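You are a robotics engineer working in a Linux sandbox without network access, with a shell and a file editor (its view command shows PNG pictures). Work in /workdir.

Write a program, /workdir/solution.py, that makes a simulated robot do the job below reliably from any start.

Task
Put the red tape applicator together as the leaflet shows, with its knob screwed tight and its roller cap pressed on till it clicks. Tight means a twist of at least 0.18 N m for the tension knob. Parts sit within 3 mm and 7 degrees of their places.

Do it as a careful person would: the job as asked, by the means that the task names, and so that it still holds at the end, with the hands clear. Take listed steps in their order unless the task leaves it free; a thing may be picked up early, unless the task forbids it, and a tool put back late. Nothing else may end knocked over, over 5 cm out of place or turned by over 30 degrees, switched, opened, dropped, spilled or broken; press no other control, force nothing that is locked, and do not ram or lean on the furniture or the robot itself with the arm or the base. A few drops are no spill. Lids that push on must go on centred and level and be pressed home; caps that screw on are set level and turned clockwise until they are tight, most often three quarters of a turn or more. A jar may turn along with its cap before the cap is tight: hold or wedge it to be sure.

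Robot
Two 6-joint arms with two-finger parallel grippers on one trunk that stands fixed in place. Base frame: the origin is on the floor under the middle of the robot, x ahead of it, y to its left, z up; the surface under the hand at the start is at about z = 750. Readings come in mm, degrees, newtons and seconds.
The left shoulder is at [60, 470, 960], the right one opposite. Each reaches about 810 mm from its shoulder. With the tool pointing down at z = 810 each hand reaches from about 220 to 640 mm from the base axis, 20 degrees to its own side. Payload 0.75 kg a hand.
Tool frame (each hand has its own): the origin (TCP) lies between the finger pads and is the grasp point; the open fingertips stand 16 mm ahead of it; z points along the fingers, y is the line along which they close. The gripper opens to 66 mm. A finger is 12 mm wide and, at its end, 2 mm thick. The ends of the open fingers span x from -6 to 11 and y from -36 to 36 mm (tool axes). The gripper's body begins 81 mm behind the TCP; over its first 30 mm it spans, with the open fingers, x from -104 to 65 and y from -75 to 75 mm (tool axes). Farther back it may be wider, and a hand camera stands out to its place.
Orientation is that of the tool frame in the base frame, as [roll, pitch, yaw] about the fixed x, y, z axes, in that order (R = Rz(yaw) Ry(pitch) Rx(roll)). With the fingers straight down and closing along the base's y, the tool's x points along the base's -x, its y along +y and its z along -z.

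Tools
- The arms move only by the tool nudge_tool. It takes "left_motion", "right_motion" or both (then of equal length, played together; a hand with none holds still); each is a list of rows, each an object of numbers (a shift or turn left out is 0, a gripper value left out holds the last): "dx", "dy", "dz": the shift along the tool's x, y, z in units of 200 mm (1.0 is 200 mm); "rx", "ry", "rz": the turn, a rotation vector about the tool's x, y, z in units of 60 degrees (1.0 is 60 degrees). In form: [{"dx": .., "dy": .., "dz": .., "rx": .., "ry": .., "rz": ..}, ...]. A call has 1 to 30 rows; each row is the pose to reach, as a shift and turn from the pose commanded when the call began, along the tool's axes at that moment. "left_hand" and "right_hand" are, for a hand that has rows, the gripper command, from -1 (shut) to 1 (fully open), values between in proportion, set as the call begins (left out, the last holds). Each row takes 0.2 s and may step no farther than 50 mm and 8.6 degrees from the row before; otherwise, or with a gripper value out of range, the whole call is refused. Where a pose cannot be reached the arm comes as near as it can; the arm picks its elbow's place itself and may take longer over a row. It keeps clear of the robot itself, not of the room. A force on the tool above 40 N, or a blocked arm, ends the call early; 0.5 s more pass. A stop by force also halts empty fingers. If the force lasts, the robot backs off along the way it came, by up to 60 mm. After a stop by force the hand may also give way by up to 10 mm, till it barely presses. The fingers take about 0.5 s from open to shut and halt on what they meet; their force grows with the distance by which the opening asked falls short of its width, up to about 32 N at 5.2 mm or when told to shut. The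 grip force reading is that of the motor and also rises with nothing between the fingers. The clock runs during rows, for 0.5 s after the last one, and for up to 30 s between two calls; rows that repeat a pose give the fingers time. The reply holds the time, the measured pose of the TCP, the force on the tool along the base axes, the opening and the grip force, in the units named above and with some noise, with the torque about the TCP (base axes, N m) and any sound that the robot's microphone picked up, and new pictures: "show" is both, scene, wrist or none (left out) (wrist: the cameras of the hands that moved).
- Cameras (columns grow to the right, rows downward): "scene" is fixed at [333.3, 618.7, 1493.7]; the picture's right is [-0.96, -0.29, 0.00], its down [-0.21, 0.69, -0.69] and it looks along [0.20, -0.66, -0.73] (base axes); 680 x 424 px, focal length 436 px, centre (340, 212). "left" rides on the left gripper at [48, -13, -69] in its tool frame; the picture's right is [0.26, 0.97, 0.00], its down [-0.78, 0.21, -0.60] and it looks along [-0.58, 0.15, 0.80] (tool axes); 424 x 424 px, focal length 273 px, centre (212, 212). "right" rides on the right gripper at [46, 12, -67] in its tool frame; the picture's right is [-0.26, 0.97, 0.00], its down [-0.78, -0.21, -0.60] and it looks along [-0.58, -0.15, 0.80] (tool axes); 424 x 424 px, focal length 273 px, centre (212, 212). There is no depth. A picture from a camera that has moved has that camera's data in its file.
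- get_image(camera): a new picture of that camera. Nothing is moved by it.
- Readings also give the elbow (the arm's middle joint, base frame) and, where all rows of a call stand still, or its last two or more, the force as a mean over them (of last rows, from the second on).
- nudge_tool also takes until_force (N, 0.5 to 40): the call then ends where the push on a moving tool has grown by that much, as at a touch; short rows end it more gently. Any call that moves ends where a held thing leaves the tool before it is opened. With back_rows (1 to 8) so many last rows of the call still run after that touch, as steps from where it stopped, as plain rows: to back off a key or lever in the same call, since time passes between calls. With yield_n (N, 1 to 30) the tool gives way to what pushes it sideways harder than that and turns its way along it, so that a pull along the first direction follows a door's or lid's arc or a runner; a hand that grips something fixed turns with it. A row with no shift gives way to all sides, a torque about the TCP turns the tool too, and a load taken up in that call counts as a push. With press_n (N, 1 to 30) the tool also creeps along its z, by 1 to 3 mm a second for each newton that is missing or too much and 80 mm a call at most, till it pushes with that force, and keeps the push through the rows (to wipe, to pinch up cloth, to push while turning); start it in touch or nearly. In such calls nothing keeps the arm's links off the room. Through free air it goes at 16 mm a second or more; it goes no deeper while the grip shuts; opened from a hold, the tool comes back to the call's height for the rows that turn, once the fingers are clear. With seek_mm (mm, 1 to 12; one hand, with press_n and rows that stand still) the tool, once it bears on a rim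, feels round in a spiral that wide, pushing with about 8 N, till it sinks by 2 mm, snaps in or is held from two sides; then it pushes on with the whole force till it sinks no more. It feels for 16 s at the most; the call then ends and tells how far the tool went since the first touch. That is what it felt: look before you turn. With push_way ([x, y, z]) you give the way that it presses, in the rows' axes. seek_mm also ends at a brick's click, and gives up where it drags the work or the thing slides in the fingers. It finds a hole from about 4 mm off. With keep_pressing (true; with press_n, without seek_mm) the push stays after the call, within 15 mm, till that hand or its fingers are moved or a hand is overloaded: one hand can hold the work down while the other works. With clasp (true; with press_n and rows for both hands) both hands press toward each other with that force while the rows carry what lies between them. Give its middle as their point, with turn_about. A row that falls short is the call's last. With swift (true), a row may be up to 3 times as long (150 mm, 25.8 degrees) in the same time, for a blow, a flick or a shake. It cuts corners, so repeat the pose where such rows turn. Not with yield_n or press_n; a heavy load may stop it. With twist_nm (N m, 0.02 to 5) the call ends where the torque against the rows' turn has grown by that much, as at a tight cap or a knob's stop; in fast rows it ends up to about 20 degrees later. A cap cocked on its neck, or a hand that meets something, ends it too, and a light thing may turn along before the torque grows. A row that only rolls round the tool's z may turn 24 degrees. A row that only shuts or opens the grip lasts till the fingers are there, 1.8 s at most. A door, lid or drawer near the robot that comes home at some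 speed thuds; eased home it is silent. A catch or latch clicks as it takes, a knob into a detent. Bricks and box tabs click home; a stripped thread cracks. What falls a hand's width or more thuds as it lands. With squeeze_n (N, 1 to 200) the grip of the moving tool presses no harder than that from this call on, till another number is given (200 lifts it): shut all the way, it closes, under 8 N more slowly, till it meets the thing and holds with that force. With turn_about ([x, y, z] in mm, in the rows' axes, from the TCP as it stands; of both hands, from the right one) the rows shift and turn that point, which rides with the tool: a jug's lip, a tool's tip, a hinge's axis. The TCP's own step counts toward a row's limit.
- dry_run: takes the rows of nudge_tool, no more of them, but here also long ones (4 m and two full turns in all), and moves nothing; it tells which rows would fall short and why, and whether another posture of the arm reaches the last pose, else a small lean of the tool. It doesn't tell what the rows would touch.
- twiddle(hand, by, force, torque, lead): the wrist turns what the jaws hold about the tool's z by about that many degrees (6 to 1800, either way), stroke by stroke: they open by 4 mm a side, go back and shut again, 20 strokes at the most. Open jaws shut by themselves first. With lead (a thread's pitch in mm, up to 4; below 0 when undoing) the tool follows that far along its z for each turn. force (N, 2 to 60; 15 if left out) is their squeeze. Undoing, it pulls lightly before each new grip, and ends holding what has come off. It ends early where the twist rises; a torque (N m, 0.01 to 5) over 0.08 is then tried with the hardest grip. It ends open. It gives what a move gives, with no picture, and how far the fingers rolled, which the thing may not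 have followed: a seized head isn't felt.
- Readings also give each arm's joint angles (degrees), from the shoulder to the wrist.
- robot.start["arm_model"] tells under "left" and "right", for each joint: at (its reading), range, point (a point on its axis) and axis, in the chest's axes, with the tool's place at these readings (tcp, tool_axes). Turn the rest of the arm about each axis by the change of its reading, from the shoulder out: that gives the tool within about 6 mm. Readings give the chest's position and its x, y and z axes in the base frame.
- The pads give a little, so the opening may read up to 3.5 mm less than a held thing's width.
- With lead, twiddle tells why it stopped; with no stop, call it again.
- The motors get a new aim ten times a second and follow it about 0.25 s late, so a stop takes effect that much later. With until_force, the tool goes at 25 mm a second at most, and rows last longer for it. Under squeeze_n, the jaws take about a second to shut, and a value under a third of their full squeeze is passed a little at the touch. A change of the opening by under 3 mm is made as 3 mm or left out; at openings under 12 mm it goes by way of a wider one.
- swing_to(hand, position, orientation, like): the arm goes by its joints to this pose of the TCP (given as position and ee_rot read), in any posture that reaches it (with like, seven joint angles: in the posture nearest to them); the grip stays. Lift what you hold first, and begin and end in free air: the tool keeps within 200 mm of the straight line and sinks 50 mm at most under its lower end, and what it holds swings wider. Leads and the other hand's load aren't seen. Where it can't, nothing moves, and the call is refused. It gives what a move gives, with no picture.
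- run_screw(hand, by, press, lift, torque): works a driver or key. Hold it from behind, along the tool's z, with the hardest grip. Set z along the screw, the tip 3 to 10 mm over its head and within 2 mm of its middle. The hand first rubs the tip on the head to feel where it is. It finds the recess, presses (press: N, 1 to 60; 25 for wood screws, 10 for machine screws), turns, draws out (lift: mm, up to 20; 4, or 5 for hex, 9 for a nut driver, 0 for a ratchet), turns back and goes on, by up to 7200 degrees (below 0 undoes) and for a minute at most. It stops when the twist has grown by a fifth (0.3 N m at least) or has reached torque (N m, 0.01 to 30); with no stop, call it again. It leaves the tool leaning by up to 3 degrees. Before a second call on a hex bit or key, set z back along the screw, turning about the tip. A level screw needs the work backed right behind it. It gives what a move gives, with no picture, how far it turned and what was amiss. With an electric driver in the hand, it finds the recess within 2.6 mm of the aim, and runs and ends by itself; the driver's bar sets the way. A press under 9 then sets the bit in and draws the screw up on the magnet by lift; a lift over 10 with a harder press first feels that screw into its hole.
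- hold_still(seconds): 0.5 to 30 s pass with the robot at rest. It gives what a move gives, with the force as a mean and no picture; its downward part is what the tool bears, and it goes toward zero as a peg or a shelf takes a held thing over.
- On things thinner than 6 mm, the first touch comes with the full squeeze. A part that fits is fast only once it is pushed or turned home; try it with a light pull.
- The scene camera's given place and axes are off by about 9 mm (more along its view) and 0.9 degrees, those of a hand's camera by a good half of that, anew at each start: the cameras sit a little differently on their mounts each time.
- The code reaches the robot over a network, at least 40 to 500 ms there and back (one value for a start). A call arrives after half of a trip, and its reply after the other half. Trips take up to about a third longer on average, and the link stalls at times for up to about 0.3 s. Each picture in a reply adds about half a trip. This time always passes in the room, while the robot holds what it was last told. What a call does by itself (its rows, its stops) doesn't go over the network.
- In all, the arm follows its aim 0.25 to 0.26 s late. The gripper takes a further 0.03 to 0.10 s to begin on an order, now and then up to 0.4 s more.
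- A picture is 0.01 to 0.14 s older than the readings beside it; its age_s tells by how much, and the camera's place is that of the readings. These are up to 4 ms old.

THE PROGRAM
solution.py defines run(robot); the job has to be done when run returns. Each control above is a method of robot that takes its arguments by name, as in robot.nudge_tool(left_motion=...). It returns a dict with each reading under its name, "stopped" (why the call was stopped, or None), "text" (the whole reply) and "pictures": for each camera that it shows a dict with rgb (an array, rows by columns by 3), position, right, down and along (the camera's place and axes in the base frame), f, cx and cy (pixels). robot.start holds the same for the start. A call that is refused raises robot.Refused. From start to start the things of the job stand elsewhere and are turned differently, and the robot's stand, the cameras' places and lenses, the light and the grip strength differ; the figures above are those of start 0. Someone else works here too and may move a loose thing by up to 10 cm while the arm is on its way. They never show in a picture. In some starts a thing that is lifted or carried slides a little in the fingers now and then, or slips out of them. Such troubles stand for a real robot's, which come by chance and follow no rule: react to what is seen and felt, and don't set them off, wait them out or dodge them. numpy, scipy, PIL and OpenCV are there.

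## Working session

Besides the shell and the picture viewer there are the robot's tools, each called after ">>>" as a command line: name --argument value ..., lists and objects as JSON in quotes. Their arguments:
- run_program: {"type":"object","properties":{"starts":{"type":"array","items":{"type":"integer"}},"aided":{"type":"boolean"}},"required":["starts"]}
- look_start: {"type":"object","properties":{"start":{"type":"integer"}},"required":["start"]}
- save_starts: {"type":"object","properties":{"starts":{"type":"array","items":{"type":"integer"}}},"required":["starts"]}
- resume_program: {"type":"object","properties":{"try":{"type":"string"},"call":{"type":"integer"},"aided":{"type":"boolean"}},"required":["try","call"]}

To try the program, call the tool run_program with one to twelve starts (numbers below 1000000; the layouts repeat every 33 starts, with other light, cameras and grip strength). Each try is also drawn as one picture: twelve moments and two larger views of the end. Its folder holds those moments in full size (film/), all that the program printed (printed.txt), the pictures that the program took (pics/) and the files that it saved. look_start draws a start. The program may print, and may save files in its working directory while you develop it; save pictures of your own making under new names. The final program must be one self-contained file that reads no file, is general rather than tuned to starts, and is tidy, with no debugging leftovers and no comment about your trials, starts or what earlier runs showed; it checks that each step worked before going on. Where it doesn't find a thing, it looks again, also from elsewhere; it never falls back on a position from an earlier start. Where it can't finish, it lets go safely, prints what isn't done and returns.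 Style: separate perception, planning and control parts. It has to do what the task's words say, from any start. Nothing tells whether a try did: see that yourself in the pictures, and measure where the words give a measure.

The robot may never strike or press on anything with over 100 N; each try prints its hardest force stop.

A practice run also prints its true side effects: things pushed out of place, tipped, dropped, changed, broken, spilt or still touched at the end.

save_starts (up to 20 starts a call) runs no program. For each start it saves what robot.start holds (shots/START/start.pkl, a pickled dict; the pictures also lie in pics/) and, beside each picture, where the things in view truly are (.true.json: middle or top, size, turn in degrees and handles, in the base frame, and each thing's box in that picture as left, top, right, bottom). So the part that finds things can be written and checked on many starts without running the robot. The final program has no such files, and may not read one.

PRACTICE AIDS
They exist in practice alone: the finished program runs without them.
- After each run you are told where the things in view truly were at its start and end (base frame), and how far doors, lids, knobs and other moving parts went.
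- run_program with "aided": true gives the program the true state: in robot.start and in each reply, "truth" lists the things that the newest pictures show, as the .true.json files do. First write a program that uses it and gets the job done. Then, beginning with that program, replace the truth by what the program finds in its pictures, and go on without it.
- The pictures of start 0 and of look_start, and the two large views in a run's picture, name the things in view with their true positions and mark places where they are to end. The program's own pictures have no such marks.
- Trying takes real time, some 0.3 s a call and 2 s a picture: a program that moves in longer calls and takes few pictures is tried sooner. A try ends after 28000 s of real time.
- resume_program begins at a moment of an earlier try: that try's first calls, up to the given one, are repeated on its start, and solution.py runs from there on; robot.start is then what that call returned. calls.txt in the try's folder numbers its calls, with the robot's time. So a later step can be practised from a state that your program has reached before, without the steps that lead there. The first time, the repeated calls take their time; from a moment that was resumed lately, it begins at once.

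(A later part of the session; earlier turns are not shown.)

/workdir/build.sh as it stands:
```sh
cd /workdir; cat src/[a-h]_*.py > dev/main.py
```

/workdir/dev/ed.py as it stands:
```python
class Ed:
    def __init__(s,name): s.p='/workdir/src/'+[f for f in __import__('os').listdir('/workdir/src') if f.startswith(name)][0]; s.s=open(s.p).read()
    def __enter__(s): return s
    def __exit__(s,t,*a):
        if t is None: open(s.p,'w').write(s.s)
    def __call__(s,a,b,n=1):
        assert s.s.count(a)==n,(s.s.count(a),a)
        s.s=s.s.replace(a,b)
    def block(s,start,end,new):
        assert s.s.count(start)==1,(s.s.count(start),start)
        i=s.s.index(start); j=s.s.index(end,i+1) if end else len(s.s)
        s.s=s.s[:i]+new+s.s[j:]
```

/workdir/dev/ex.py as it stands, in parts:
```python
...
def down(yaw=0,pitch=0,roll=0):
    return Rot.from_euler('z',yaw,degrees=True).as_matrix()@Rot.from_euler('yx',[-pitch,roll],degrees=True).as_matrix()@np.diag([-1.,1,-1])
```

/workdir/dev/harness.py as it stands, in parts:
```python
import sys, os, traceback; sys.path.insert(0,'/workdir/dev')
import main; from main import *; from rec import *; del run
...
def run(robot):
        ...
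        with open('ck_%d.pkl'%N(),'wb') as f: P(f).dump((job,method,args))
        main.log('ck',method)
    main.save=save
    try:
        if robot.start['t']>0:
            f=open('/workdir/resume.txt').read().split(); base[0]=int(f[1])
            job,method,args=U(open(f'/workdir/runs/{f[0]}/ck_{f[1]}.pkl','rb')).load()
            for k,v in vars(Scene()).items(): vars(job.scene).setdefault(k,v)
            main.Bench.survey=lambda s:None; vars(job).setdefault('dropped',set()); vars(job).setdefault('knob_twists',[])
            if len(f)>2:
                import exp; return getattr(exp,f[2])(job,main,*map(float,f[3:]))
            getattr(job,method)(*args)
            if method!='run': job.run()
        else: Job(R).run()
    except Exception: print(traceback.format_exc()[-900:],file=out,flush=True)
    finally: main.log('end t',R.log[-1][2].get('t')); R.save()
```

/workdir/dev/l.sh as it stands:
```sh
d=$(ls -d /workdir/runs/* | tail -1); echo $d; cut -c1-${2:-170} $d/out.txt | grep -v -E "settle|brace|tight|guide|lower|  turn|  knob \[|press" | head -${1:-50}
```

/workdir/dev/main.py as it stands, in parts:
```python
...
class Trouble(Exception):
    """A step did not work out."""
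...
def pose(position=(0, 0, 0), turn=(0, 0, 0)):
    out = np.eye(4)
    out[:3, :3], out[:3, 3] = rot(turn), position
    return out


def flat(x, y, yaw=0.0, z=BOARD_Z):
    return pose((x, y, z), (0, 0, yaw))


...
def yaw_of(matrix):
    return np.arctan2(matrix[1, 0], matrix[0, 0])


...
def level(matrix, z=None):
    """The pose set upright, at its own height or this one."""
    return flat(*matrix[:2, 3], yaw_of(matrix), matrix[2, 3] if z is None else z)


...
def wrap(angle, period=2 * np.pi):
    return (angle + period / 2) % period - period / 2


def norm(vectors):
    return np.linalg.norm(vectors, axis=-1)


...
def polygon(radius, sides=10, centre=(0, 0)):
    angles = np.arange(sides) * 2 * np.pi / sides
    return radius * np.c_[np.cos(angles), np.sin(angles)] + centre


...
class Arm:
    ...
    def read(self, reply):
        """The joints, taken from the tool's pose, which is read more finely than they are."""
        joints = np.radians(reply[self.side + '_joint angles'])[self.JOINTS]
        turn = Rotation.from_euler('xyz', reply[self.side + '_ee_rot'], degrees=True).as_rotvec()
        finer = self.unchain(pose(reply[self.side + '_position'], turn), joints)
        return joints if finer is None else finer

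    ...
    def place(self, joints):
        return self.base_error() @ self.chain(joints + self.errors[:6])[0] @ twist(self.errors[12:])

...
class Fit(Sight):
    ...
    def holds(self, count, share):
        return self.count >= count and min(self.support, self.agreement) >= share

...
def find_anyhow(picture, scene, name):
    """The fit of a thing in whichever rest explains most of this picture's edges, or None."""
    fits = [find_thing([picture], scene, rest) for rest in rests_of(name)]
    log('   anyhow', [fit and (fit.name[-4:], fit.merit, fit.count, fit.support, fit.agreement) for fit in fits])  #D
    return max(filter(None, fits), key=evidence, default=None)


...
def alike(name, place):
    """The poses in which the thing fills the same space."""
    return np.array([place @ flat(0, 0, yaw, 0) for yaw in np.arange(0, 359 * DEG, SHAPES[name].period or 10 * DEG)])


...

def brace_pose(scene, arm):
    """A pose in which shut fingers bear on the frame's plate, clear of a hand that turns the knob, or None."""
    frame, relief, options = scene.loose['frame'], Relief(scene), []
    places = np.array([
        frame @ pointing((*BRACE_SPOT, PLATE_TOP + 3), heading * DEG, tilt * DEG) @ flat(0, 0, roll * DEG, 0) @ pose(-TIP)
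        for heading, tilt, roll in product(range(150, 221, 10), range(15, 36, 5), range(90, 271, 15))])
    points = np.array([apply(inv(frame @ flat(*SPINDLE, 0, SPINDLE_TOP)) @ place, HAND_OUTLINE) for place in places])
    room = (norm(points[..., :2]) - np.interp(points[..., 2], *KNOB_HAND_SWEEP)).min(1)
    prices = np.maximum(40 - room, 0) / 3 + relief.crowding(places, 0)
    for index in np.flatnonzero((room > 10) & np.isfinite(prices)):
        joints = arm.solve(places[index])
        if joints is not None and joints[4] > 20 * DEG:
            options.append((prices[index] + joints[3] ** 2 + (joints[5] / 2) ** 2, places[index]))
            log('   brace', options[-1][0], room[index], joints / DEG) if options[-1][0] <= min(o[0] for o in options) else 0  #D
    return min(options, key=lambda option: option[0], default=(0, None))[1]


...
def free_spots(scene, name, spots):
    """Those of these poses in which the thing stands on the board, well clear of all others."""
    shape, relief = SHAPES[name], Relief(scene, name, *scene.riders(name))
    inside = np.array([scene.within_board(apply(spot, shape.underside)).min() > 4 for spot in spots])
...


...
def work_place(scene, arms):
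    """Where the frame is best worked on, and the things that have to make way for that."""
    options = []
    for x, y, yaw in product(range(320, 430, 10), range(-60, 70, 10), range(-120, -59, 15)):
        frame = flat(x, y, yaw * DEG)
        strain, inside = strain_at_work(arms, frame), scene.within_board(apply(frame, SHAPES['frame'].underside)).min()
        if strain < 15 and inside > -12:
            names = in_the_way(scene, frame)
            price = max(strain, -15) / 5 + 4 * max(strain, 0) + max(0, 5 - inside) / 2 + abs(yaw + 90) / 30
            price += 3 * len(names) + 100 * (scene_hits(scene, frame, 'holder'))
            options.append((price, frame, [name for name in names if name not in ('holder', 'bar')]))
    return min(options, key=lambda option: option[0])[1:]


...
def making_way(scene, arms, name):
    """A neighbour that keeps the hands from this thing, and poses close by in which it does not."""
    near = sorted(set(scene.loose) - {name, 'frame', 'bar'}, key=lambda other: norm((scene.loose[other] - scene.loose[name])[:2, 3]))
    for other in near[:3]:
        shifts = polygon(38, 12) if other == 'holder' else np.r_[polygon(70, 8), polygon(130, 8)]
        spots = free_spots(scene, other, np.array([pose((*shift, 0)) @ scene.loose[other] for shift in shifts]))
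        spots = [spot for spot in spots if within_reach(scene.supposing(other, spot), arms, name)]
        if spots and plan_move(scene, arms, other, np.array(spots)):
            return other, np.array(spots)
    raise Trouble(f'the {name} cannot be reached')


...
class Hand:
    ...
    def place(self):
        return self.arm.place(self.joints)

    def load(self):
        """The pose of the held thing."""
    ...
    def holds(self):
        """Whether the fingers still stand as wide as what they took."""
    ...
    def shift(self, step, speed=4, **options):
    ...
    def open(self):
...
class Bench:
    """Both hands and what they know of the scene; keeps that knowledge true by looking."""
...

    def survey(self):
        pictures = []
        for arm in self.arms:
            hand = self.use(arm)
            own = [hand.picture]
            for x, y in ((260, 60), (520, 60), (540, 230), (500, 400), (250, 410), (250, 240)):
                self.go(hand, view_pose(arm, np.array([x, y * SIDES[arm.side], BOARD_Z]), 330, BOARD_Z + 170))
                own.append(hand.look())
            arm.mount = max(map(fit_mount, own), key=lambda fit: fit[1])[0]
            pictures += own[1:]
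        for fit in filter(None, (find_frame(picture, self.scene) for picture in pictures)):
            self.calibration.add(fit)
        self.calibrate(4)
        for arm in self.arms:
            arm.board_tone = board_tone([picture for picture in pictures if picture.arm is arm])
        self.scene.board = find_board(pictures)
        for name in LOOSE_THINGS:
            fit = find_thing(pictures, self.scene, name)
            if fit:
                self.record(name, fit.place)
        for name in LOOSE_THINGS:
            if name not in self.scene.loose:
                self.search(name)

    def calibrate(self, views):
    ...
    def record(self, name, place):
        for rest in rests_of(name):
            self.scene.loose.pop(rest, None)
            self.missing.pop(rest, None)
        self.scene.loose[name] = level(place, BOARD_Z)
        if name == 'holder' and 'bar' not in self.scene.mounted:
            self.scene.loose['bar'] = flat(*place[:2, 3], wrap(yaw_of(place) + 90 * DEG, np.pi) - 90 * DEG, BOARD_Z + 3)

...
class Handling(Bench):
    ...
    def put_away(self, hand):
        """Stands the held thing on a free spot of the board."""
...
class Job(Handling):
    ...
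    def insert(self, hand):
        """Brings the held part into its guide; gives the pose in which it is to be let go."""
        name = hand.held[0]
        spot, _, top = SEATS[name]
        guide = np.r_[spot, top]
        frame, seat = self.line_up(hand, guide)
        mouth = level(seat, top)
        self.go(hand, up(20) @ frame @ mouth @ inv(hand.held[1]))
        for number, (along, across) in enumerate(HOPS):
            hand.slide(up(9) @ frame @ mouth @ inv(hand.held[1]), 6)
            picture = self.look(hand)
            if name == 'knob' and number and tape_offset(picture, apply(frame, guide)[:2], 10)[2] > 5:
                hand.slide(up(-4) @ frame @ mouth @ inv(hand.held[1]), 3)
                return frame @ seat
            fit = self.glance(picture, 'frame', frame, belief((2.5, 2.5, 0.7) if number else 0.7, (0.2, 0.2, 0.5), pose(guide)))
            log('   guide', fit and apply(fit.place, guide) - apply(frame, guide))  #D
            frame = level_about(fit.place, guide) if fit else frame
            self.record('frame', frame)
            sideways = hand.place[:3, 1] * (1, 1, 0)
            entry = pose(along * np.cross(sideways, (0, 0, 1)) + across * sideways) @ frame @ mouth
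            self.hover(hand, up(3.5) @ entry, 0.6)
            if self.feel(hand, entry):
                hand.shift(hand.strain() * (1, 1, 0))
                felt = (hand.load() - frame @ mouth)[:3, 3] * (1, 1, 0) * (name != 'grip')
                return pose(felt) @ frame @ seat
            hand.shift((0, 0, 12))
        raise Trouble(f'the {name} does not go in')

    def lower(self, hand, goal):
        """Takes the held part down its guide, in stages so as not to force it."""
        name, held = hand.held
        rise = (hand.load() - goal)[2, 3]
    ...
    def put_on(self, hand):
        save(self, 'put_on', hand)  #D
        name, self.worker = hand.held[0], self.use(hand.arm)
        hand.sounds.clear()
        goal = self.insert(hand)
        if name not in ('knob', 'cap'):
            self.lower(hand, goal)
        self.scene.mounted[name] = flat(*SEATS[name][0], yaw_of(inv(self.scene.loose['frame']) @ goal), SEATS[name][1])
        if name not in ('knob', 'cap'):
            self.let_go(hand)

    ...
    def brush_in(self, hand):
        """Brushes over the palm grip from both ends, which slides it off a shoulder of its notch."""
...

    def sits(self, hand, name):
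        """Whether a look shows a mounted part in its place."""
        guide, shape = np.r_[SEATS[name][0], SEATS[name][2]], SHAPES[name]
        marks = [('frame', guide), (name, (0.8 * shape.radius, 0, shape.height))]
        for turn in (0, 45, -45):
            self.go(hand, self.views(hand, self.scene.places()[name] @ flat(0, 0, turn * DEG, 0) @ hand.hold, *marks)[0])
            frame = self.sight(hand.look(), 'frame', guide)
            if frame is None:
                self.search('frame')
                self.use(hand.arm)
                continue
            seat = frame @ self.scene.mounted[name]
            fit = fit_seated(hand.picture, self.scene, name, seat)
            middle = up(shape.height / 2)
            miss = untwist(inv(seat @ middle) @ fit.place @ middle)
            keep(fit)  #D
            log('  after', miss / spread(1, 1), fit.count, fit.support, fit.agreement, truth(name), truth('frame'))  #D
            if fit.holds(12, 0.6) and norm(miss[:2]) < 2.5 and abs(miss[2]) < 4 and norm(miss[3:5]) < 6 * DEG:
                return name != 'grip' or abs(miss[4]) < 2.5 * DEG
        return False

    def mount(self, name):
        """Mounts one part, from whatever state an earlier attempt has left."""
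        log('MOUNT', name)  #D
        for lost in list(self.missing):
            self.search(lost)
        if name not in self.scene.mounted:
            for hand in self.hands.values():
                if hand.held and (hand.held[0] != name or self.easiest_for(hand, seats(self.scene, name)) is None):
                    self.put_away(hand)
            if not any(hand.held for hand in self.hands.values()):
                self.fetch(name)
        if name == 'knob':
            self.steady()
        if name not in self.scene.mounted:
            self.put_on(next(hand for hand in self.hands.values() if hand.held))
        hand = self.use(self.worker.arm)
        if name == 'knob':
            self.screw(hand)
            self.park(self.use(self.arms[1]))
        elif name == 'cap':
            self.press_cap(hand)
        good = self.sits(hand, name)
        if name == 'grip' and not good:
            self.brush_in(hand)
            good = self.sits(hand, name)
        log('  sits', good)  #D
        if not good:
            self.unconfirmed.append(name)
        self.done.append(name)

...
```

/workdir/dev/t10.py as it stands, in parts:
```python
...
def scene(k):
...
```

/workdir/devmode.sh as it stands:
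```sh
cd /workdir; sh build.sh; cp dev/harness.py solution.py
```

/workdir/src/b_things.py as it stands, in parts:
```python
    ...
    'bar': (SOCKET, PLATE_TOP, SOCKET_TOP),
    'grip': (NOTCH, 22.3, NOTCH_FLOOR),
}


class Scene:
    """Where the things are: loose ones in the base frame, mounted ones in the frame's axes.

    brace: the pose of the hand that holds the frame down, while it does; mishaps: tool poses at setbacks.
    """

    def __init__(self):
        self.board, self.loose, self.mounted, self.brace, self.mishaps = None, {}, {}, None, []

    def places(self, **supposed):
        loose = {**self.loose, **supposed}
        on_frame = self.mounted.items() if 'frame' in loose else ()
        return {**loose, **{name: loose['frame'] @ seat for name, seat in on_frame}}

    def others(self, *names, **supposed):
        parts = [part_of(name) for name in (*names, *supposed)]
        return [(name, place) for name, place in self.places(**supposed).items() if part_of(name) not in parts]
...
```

```bash
cd /workdir && cat > dev/t58.py <<'EOF'
import pickle,glob,sys,os,re,numpy as np
for pat in sys.argv[1:]:
  for d in sorted(glob.glob(f'/workdir/runs/{pat}*')):
    if not os.path.exists(d+'/log.pkl'): continue
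    L=pickle.load(open(d+'/log.pkl','rb'))
    if L[0][2]['t']>0: continue
    O=open(d+'/out.txt').read().splitlines()
    took=[(int(l.split()[0]),l.split()[2]) for l in O if len(l.split())>2 and l.split()[1]=='take']
    grips=[int(l.split()[0]) for l in O if ' gripped ' in l]
    first={}
    for g in grips:
        n=[n for i,n in took if i<g][-1]; first.setdefault(n,g)
    last={}; ev=[]
    for i,(n,k,r) in enumerate(L):
        for name,t in r['known'].items():
            c=np.array(t['centre'])
            if name in last and np.linalg.norm(c-last[name][0])>12 and (i<first.get(name,9999) or name=='frame' and not any(0<i-g<25 for g in grips if [n for j,n in took if j<g][-1]=='frame')): ev.append((name,last[name][1],i,int(np.linalg.norm(c-last[name][0]))))
            if name not in last or r.get('truth') : last[name]=(c,i)
    print(os.path.basename(d),ev,end='; ')
EOF
python3 dev/t58.py 026 027 029 032
```

```text
026_start10 [('tape', 139, 140, 99)]; 026_start11 []; 026_start12 []; 026_start14 [('frame', 302, 303, 45), ('frame', 304, 305, 389), ('frame', 305, 306, 34), ('frame', 313, 314, 389), ('frame', 314, 315, 25), ('frame', 316, 317, 49), ('frame', 318, 319, 359), ('frame', 323, 324, 396), ('frame', 326, 327, 393), ('frame', 331, 332, 238), ('frame', 333, 334, 240), ('frame', 337, 338, 317), ('frame', 339, 340, 315), ('frame', 343, 344, 149), ('frame', 345, 346, 141), ('frame', 347, 348, 417), ('frame', 350, 351, 52), ('frame', 352, 353, 360), ('frame', 357, 358, 397), ('frame', 360, 361, 390), ('frame', 365, 366, 235), ('frame', 367, 368, 239), ('frame', 371, 372, 317), ('frame', 373, 374, 313), ('frame', 377, 378, 146), ('frame', 379, 380, 143), ('frame', 381, 382, 417), ('frame', 384, 385, 54), ('frame', 386, 387, 357), ('frame', 391, 392, 396), ('frame',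 394, 395, 398), ('frame', 399, 400, 239), ('frame', 401, 402, 238), ('frame', 405, 406, 317), ('frame', 407, 408, 316), ('frame', 411, 412, 149), ('frame', 413, 414, 141), ('frame', 415, 416, 117)]; 026_start6 [('frame', 30, 31, 55)]; 026_start7 []; 026_start8 [('frame', 449, 450, 17)]; 026_start9 []; 027_start11 []; 027_start14 []; 027_start15 []; 027_start16 []; 027_start17 []; 027_start8 []; 029_start18 []; 029_start20 []; 029_start21 []; 029_start22 []; 029_start23 []; 029_start25 []; 029_start26 []; 029_start27 []; 029_start28 []; 029_start29 []; 029_start30 []; 029_start31 []; 032_start21 []; 032_start25 [('frame', 384, 385, 18), ('cap', 584, 585, 41), ('cap', 585, 586, 41)]; 032_start28 []; 032_start29 []; 032_start31 []; 032_start32 [('tape', 171, 172, 63)]; 
```

```bash
cd /workdir && cat > /tmp/e.py <<'EOF'
import sys; sys.path.insert(0,'/workdir/dev')
from ed import Ed
with Ed('b') as r:
    r('''    brace: the pose of the hand that holds the frame down, while it does; mishaps: tool poses at setbacks.
    """

    def __init__(self):
        self.board, self.loose, self.mounted, self.brace, self.mishaps = None, {}, {}, None, []
''','''    homes: where the things were first seen; brace: the pose of the hand that holds the frame down, while it does;
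    mishaps: tool poses at setbacks.
    """

    def __init__(self):
        self.board, self.loose, self.mounted, self.homes, self.brace, self.mishaps = None, {}, {}, {}, None, []
''')
    r('''    'grip': (NOTCH, 22.3, NOTCH_FLOOR),
}
''','''    'grip': (NOTCH, 22.3, NOTCH_FLOOR),
}
# How far above their seats these parts rest before they are screwed or pressed down.
UNFASTENED = {'knob': 7.5, 'cap': 4.0}
''')
with Ed('e') as r:
    r('''        if strain < 15 and inside > -12:
''','''        if inside > -12:
''')
    r.block('''    near = sorted(set(scene.loose) - {name''','''        spots = [spot for spot in spots if within''','''    others = set(scene.loose) - {name, 'frame', 'bar'}
    for other in sorted(others, key=lambda other: norm((scene.loose[other] - scene.loose[name])[:2, 3]))[:3]:
        if other == 'holder':
            spots = [pose((*shift, 0)) @ scene.homes[other] for shift in polygon(38, 12)]
        else:
            spots = [pose((*shift, 0)) @ scene.loose[other] for shift in np.r_[polygon(70, 8), polygon(130, 8)]]
        spots = free_spots(scene, other, np.array(spots))
''')
    r('''def brace_pose(''','''def nearest_seat(scene, name, place):
    """The seat of a part, in the frame's axes, that is turned most like this pose."""
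    (x, y), z, _ = SEATS[name]
    yaw = yaw_of(inv(scene.loose['frame']) @ place)
    return min(alike(name, flat(x, y, 0, z)), key=lambda seat: abs(wrap(yaw_of(seat) - yaw)))


def brace_pose(''')
with Ed('g') as r:
    r('''        self.scene.loose[name] = level(place, BOARD_Z)
''','''        self.scene.loose[name] = level(place, BOARD_Z)
        self.scene.homes.setdefault(name, self.scene.loose[name])
''')
    r('''    def survey(self):
        pictures = []
''','''    def survey(self):
        """Looks over the board with both hands, from higher up after a setback; calibrates, and finds the things."""
        pictures, distance = [], 330 + 10 * len(self.scene.mishaps)
''')
    r("BOARD_Z]), 330, BOARD_Z + 170))","BOARD_Z]), distance, BOARD_Z + 170))")
    r('''        self.calibrate(4)
''','''        if not self.calibration.stands:
            raise Trouble('the frame is not to be seen')
        self.calibrate(4)
''')
    r('''            hand.shift((0, 0, 12))
        raise Trouble(f'the {name} does not go in')
''','''            hand.shift((0, 0, 12))
        if name != 'bar':
            self.dropped.add(name)
            self.put_away(hand)
        raise Trouble(f'the {name} does not go in')
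''')
    r('''        self.scene.mounted[name] = flat(*SEATS[name][0], yaw_of(inv(self.scene.loose['frame']) @ goal), SEATS[name][1])
''','''        self.scene.mounted[name] = nearest_seat(self.scene, name, goal)
''')
    r('''    def sits(self, hand, name):
        """Whether a look shows a mounted part in its place."""''','''    def sits(self, hand, name, rise=0):
        """Whether a look shows a mounted part in its place, or this far above it."""''')
    r("            seat = frame @ self.scene.mounted[name]\n","            seat = up(rise) @ frame @ self.scene.mounted[name]\n")
    r('''    def mount(self, name):
        """Mounts one part, from whatever state an earlier attempt has left."""
        log('MOUNT', name)  #D
''','''    def check(self, hand, name):
        """Makes sure that a part sits in its place; one that is seen to lie elsewhere has to be mounted anew."""
        if self.sits(hand, name):
            return
        log('  sits', False)  #D
        if name == 'grip':
            self.brush_in(hand)
            if self.sits(hand, name):
                return
        fit = find_anyhow(hand.picture, self.scene, name)
        if fit and fit.holds(40, 0.8) and norm((fit.place - self.scene.places()[name])[:2, 3]) > 12:
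            del self.scene.mounted[name]
            self.dropped.add(name)
            self.record(fit.name, fit.place)
            raise Trouble(f'the {name} lies beside its place')
        self.unconfirmed.append(name)

    def look_in_seat(self, name):
        """Takes a part as put on if it has slipped out over its guide and is seen to have dropped onto it."""
        lost = self.missing[name]
        seat = nearest_seat(self.scene, name, lost)
        if norm((self.scene.loose['frame'] @ seat - lost)[:2, 3]) < 25:
            self.scene.mounted[name] = seat
            try:
                if self.sits(self.use(self.worker.arm), name, UNFASTENED.get(name, 0)):
                    del self.missing[name]
            finally:
                if name in self.missing:
                    del self.scene.mounted[name]

    def mount(self, name):
        """Mounts one part, from whatever state an earlier attempt has left."""
        log('MOUNT', name)  #D
        if name in self.missing:
            self.look_in_seat(name)
''')
    r.block('''        good = self.sits(hand, name)
        if name == 'grip' and not good:''','''        self.done.append(name)''','''        self.check(hand, name)
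''')
EOF
python3 /tmp/e.py && sh devmode.sh; grep -h -A12 "MOUNT cap" runs/032_start29/out.txt | head -0; awk '/MOUNT cap/,/MOUNT bar/' runs/032_start29/out.txt | grep -E "feel|press|after|hand" | cut -c1-140
```

```text
400   in hand [0.1 -0.7 -0.1] [-0.3 -0.2 0.3] 37 1.00 0.95 13.70
402   in hand [0.1 1.3 0.0] [0.8 0.1 -0.9] 38 0.89 0.87 13.70
405   in hand [0.1 -1.0 0.1] [0.3 0.2 -1.3] 41 1.00 0.90 13.70
409   in hand [-0.0 0.1 0.0] [0.0 0.1 -0.0] 41 1.00 0.88 13.70
409    feel 0 (-0.40 0.20 -5.45) (-0.30 0.60 3.50)
411   press [403.7 -34.5 835.4] (-9.40 -10.90 4.10)
412   press [403.9 -34.5 835.3] (-5.50 -7.00 8.30)
413   press [404.1 -34.2 835.2] (-0.90 -2.90 10.70)
414   press [404.1 -33.8 834.4] (1.70 1.70 15.70)
419   after [-0.6 0.0 3.5 0.6 -0.4 0.8] 57 0.97 0.95 T[398 -36 815 y88 t0] T[425 16 758 y-128 t0]
```

```bash
cd /workdir && sed -i "s/UNFASTENED = {'knob': 7.5, 'cap': 4.0}/UNFASTENED = {'knob': 7.5, 'cap': 2.5}/" src/b_things.py && sh devmode.sh && echo "032_start31 518 one" > resume.txt; cat > /tmp/e.py <<'EOF'
s=open('/workdir/dev/harness.py').read()
s=s.replace("            main.Bench.survey=","            for k,v in job.scene.loose.items(): job.scene.homes.setdefault(k,v)\n            main.Bench.survey=")
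open('/workdir/dev/harness.py','w').write(s)
EOF
python3 /tmp/e.py; sh devmode.sh
```

```text
(no output)
```

>>> resume_program --try "032_start31" --call 518 --aided true

```text
start 31: the program ran to its end; ended at 1323 s after 6 calls; force stops 0; side effects: none; picture: runs/044_start31/film.png
truly, at the start (base frame, mm): applicator frame middle [499.0, 118.0, 799.0], turned 159.0 degrees; brake ring middle [539.0, 383.0, 762.0], turned -85.0 degrees; tape hub middle [557.0, 260.0, 784.0], turned -166.0 degrees; parcel tape middle [395.0, 375.0, 782.0], turned 92.0 degrees; pressure collar middle [338.0, 253.0, 762.0], turned 119.0 degrees; press roller middle [450.0, -100.0, 785.0], turned 132.0 degrees; tear bar middle [513.0, -105.0, 792.0], turned -90.0 degrees; palm grip middle [325.0, -78.0, 779.0], turned 159.0 degrees; tension knob middle [323.0, 127.0, 766.0], turned 162.0 degrees; roller cap middle [382.0, -26.0, 765.0], turned 12.0 degrees; slotted holder middle [515.0, -105.0, 768.0], turned -90.0 degrees; applicator board middle [455.0, 130.0, 754.0], turned -90.0 degrees
truly, at the end (base frame, mm): applicator frame middle [351.0, 54.0, 799.0], turned -126.0 degrees; brake ring middle [357.0, 81.0, 765.0], turned -138.0 degrees; tape hub middle [358.0, 81.0, 795.0], turned 143.0 degrees; parcel tape middle [357.0, 80.0, 796.0], turned 34.0 degrees; pressure collar middle [357.0, 81.0, 826.0], turned 93.0 degrees; press roller middle [326.0, 1.0, 788.0], turned 156.0 degrees; tear bar middle [345.0, -28.0, 791.0], turned -126.0 degrees; palm grip middle [405.0, 43.0, 801.0], turned -125.0 degrees; tension knob middle [357.0, 81.0, 838.0], turned 140.0 degrees; roller cap middle [327.0, 1.0, 822.0], turned -44.0 degrees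; applicator board middle [456.0, 130.0, 754.0], turned -90.0 degrees; slotted holder middle [515.0, -105.0, 768.0], turned -90.0 degrees; applicator leaflet middle [738.0, 256.0, 883.0], turned -89.0 degrees
truly, parts that move: flat cup carton first short base flap turns from 90 (shut) to 0 (open) degrees: 0.1 at the start, 0.1 to 0.1 on the way, 0.1 at the end; flat cup carton second long base flap turns from 90 (shut) to 0 (open) degrees: 0 at the start, 0 to 0 on the way, 0 at the end; used tissue carton first short base flap turns from 90 (shut) to 0 (open) degrees: -8.8 at the start, -8.8 to -8.8 on the way, -8.8 at the end; flat sock carton second long base flap turns from 90 (shut) to 0 (open) degrees: -0 at the start, -0 to -0 on the way, -0 at the end; flat sock carton first long base flap turns from 90 (shut) to 0 (open) degrees: 0 at the start, 0 to 0 on the way, 0 at the end; used tissue carton first long base flap turns from 90 (shut) to 0 (open) degrees: -9.8 at the start, -9.8 to -9.8 on the way, -9.8 at the end; flat biscuit carton first long base flap turns from 90 (shut) to 0 (open) degrees: 0 at the start, 0 to 0 on the way, 0 at the end; flat sock carton second short base flap turns from 90 (shut) to 0 (open) degrees: -0 at the start, -0 to -0 on the way, -0 at the end
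```

```bash
cd /workdir && sh dev/l.sh 20; echo "032_start29 460 drop 10 20 28" > resume.txt
```

```text
/workdir/runs/044_start31
520 MOUNT grip
522   seen frame ([348.3 52.4 757.8] -125.88 148 0.95 0.86) T[351 54 758 y-126 t0]
522   after [0.2 0.5 0.2 0.3 0.1 0.0] 102 0.85 0.83 T[405 43 780 y-125 t0] T[351 54 758 y-126 t0]
524   seen frame ([348.6 52.5 757.5] -125.90 142 0.96 0.87) T[351 54 758 y-126 t0]
524   after [-0.2 0.6 0.8 0.4 0.2 -0.1] 110 0.90 0.80 T[405 43 780 y-125 t0] T[351 54 758 y-126 t0]
524 end t 1323.00
```

>>> resume_program --try "032_start29" --call 460 --aided true

```text
start 29: the program ran to its end; ended at 1362 s after 87 calls; force stops 0; side effects: none; picture: runs/045_start29/film.png
truly, at the start (base frame, mm): applicator frame middle [505.0, -62.0, 799.0], turned -124.0 degrees; brake ring middle [322.0, -15.0, 762.0], turned -86.0 degrees; tape hub middle [593.0, 112.0, 784.0], turned 148.0 degrees; parcel tape middle [386.0, 293.0, 782.0], turned -123.0 degrees; pressure collar middle [461.0, 131.0, 762.0], turned 133.0 degrees; press roller middle [358.0, -299.0, 785.0], turned 174.0 degrees; tear bar middle [515.0, -305.0, 792.0], turned -91.0 degrees; palm grip middle [548.0, -384.0, 779.0], turned 49.0 degrees; tension knob middle [323.0, 76.0, 766.0], turned 27.0 degrees; roller cap middle [371.0, -257.0, 765.0], turned 67.0 degrees; applicator board middle [459.0, -70.0, 754.0], turned -91.0 degrees; slotted holder middle [516.0, -305.0, 768.0], turned -91.0 degrees
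truly, at the end (base frame, mm): applicator frame middle [426.0, 15.0, 799.0], turned -127.0 degrees; tape hub middle [431.0, 43.0, 795.0], turned 143.0 degrees; parcel tape middle [430.0, 43.0, 796.0], turned -159.0 degrees; pressure collar middle [432.0, 43.0, 826.0], turned 131.0 degrees; press roller middle [399.0, -37.0, 788.0], turned -154.0 degrees; palm grip middle [478.0, 2.0, 801.0], turned 53.0 degrees; tension knob middle [432.0, 43.0, 838.0], turned 4.0 degrees; applicator board middle [460.0, -70.0, 754.0], turned -91.0 degrees; slotted holder middle [517.0, -306.0, 768.0], turned -91.0 degrees; applicator leaflet middle [813.0, 10.0, 883.0], turned -89.0 degrees; marker pen middle [605.0, 425.0, 759.0], turned 7.0 degrees; new tape roll middle [605.0, 515.0, 774.0], turned -90.0 degrees
truly, parts that move: flat cup carton second long base flap turns from 90 (shut) to 0 (open) degrees: 0 at the start, 0 to 0 on the way, 0 at the end; flat sock carton second long base flap turns from 90 (shut) to 0 (open) degrees: -0 at the start, -0 to -0 on the way, -0 at the end; flat cup carton first short base flap turns from 90 (shut) to 0 (open) degrees: 0.1 at the start, 0.1 to 0.1 on the way, 0.1 at the end; flat tea carton second long base flap turns from 90 (shut) to 0 (open) degrees: -0 at the start, -0 to -0 on the way, -0 at the end; flat tea carton first short base flap turns from 90 (shut) to 0 (open) degrees: 0.1 at the start, 0.1 to 0.1 on the way, 0.1 at the end; flat biscuit carton second long base flap turns from 90 (shut) to 0 (open) degrees: 0 at the start, 0 to 0 on the way, 0 at the end; flat candle carton second long base flap turns from 90 (shut) to 0 (open) degrees: -0 at the start, -0 to -0 on the way, -0 at the end; flat sock carton first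 long base flap turns from 90 (shut) to 0 (open) degrees: 0 at the start, 0 to 0 on the way, 0 at the end
```

```bash
cd /workdir && sh dev/l.sh 70 | grep -v -E "anyhow|glance|in hand"
```

```text
/workdir/runs/045_start29
463 DROP grip [508.4 -392.5 831.0]
466 MOUNT grip
468   search grip [495.5 -372.0 758.0] (grip on its side [490.1 -396.6 758.4] 22.40 None) T[489 -395 758 y23 t90]
468  take grip on its side right tilt 28.00 price 9.60 [490.1 -396.6 758.0]
471   seen grip on its side ([490.1 -396.6 759.6] 22.37 138 0.97 0.97) None
480   gripped [4.3 0.0 2.5] 41.10
488   set down [2.0 -0.0 1.2]
493   search grip on its side [502.0 -400.0 758.0] (grip on its end [496.2 -400.9 757.7] -74.11 None) None
493  take grip on its end right tilt 28.00 price 7.30 [496.2 -400.9 758.0]
495   seen grip on its end ([496.3 -400.5 758.3] -75.19 227 0.80 0.76) None
503   gripped [-1.8 1.1 -1.5] 12.20
512   set down [-1.4 0.4 -0.4]
517   search grip on its end [438.6 -399.6 758.0] (grip [467.9 -392.8 757.3] 15.42 None) None
517  take grip right tilt 21.00 price 3.44 [467.9 -392.8 758.0]
519   seen grip ([466.9 -392.6 757.8] 15.19 241 0.96 0.92) T[466 -391 758 y16 t0]
526   gripped [-0.4 0.0 -0.3] 12.20
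528 ck put_on
530   seen frame ([428.9 14.7 757.8] -128.35 251 0.95 0.89) T[424 15 758 y-128 t0]
538    feel 0 (0.26 -0.72 -6.88) (-1.20 0.20 3.20)
547   seen frame ([429.2 14.6 759.1] -127.66 81 0.98 0.96) T[426 15 758 y-127 t0]
547   after [0.5 -0.4 -1.4 0.4 0.5 -0.2] 133 0.96 0.87 T[478 2 780 y53 t0] T[426 15 758 y-127 t0]
547 end t 1361.30
```

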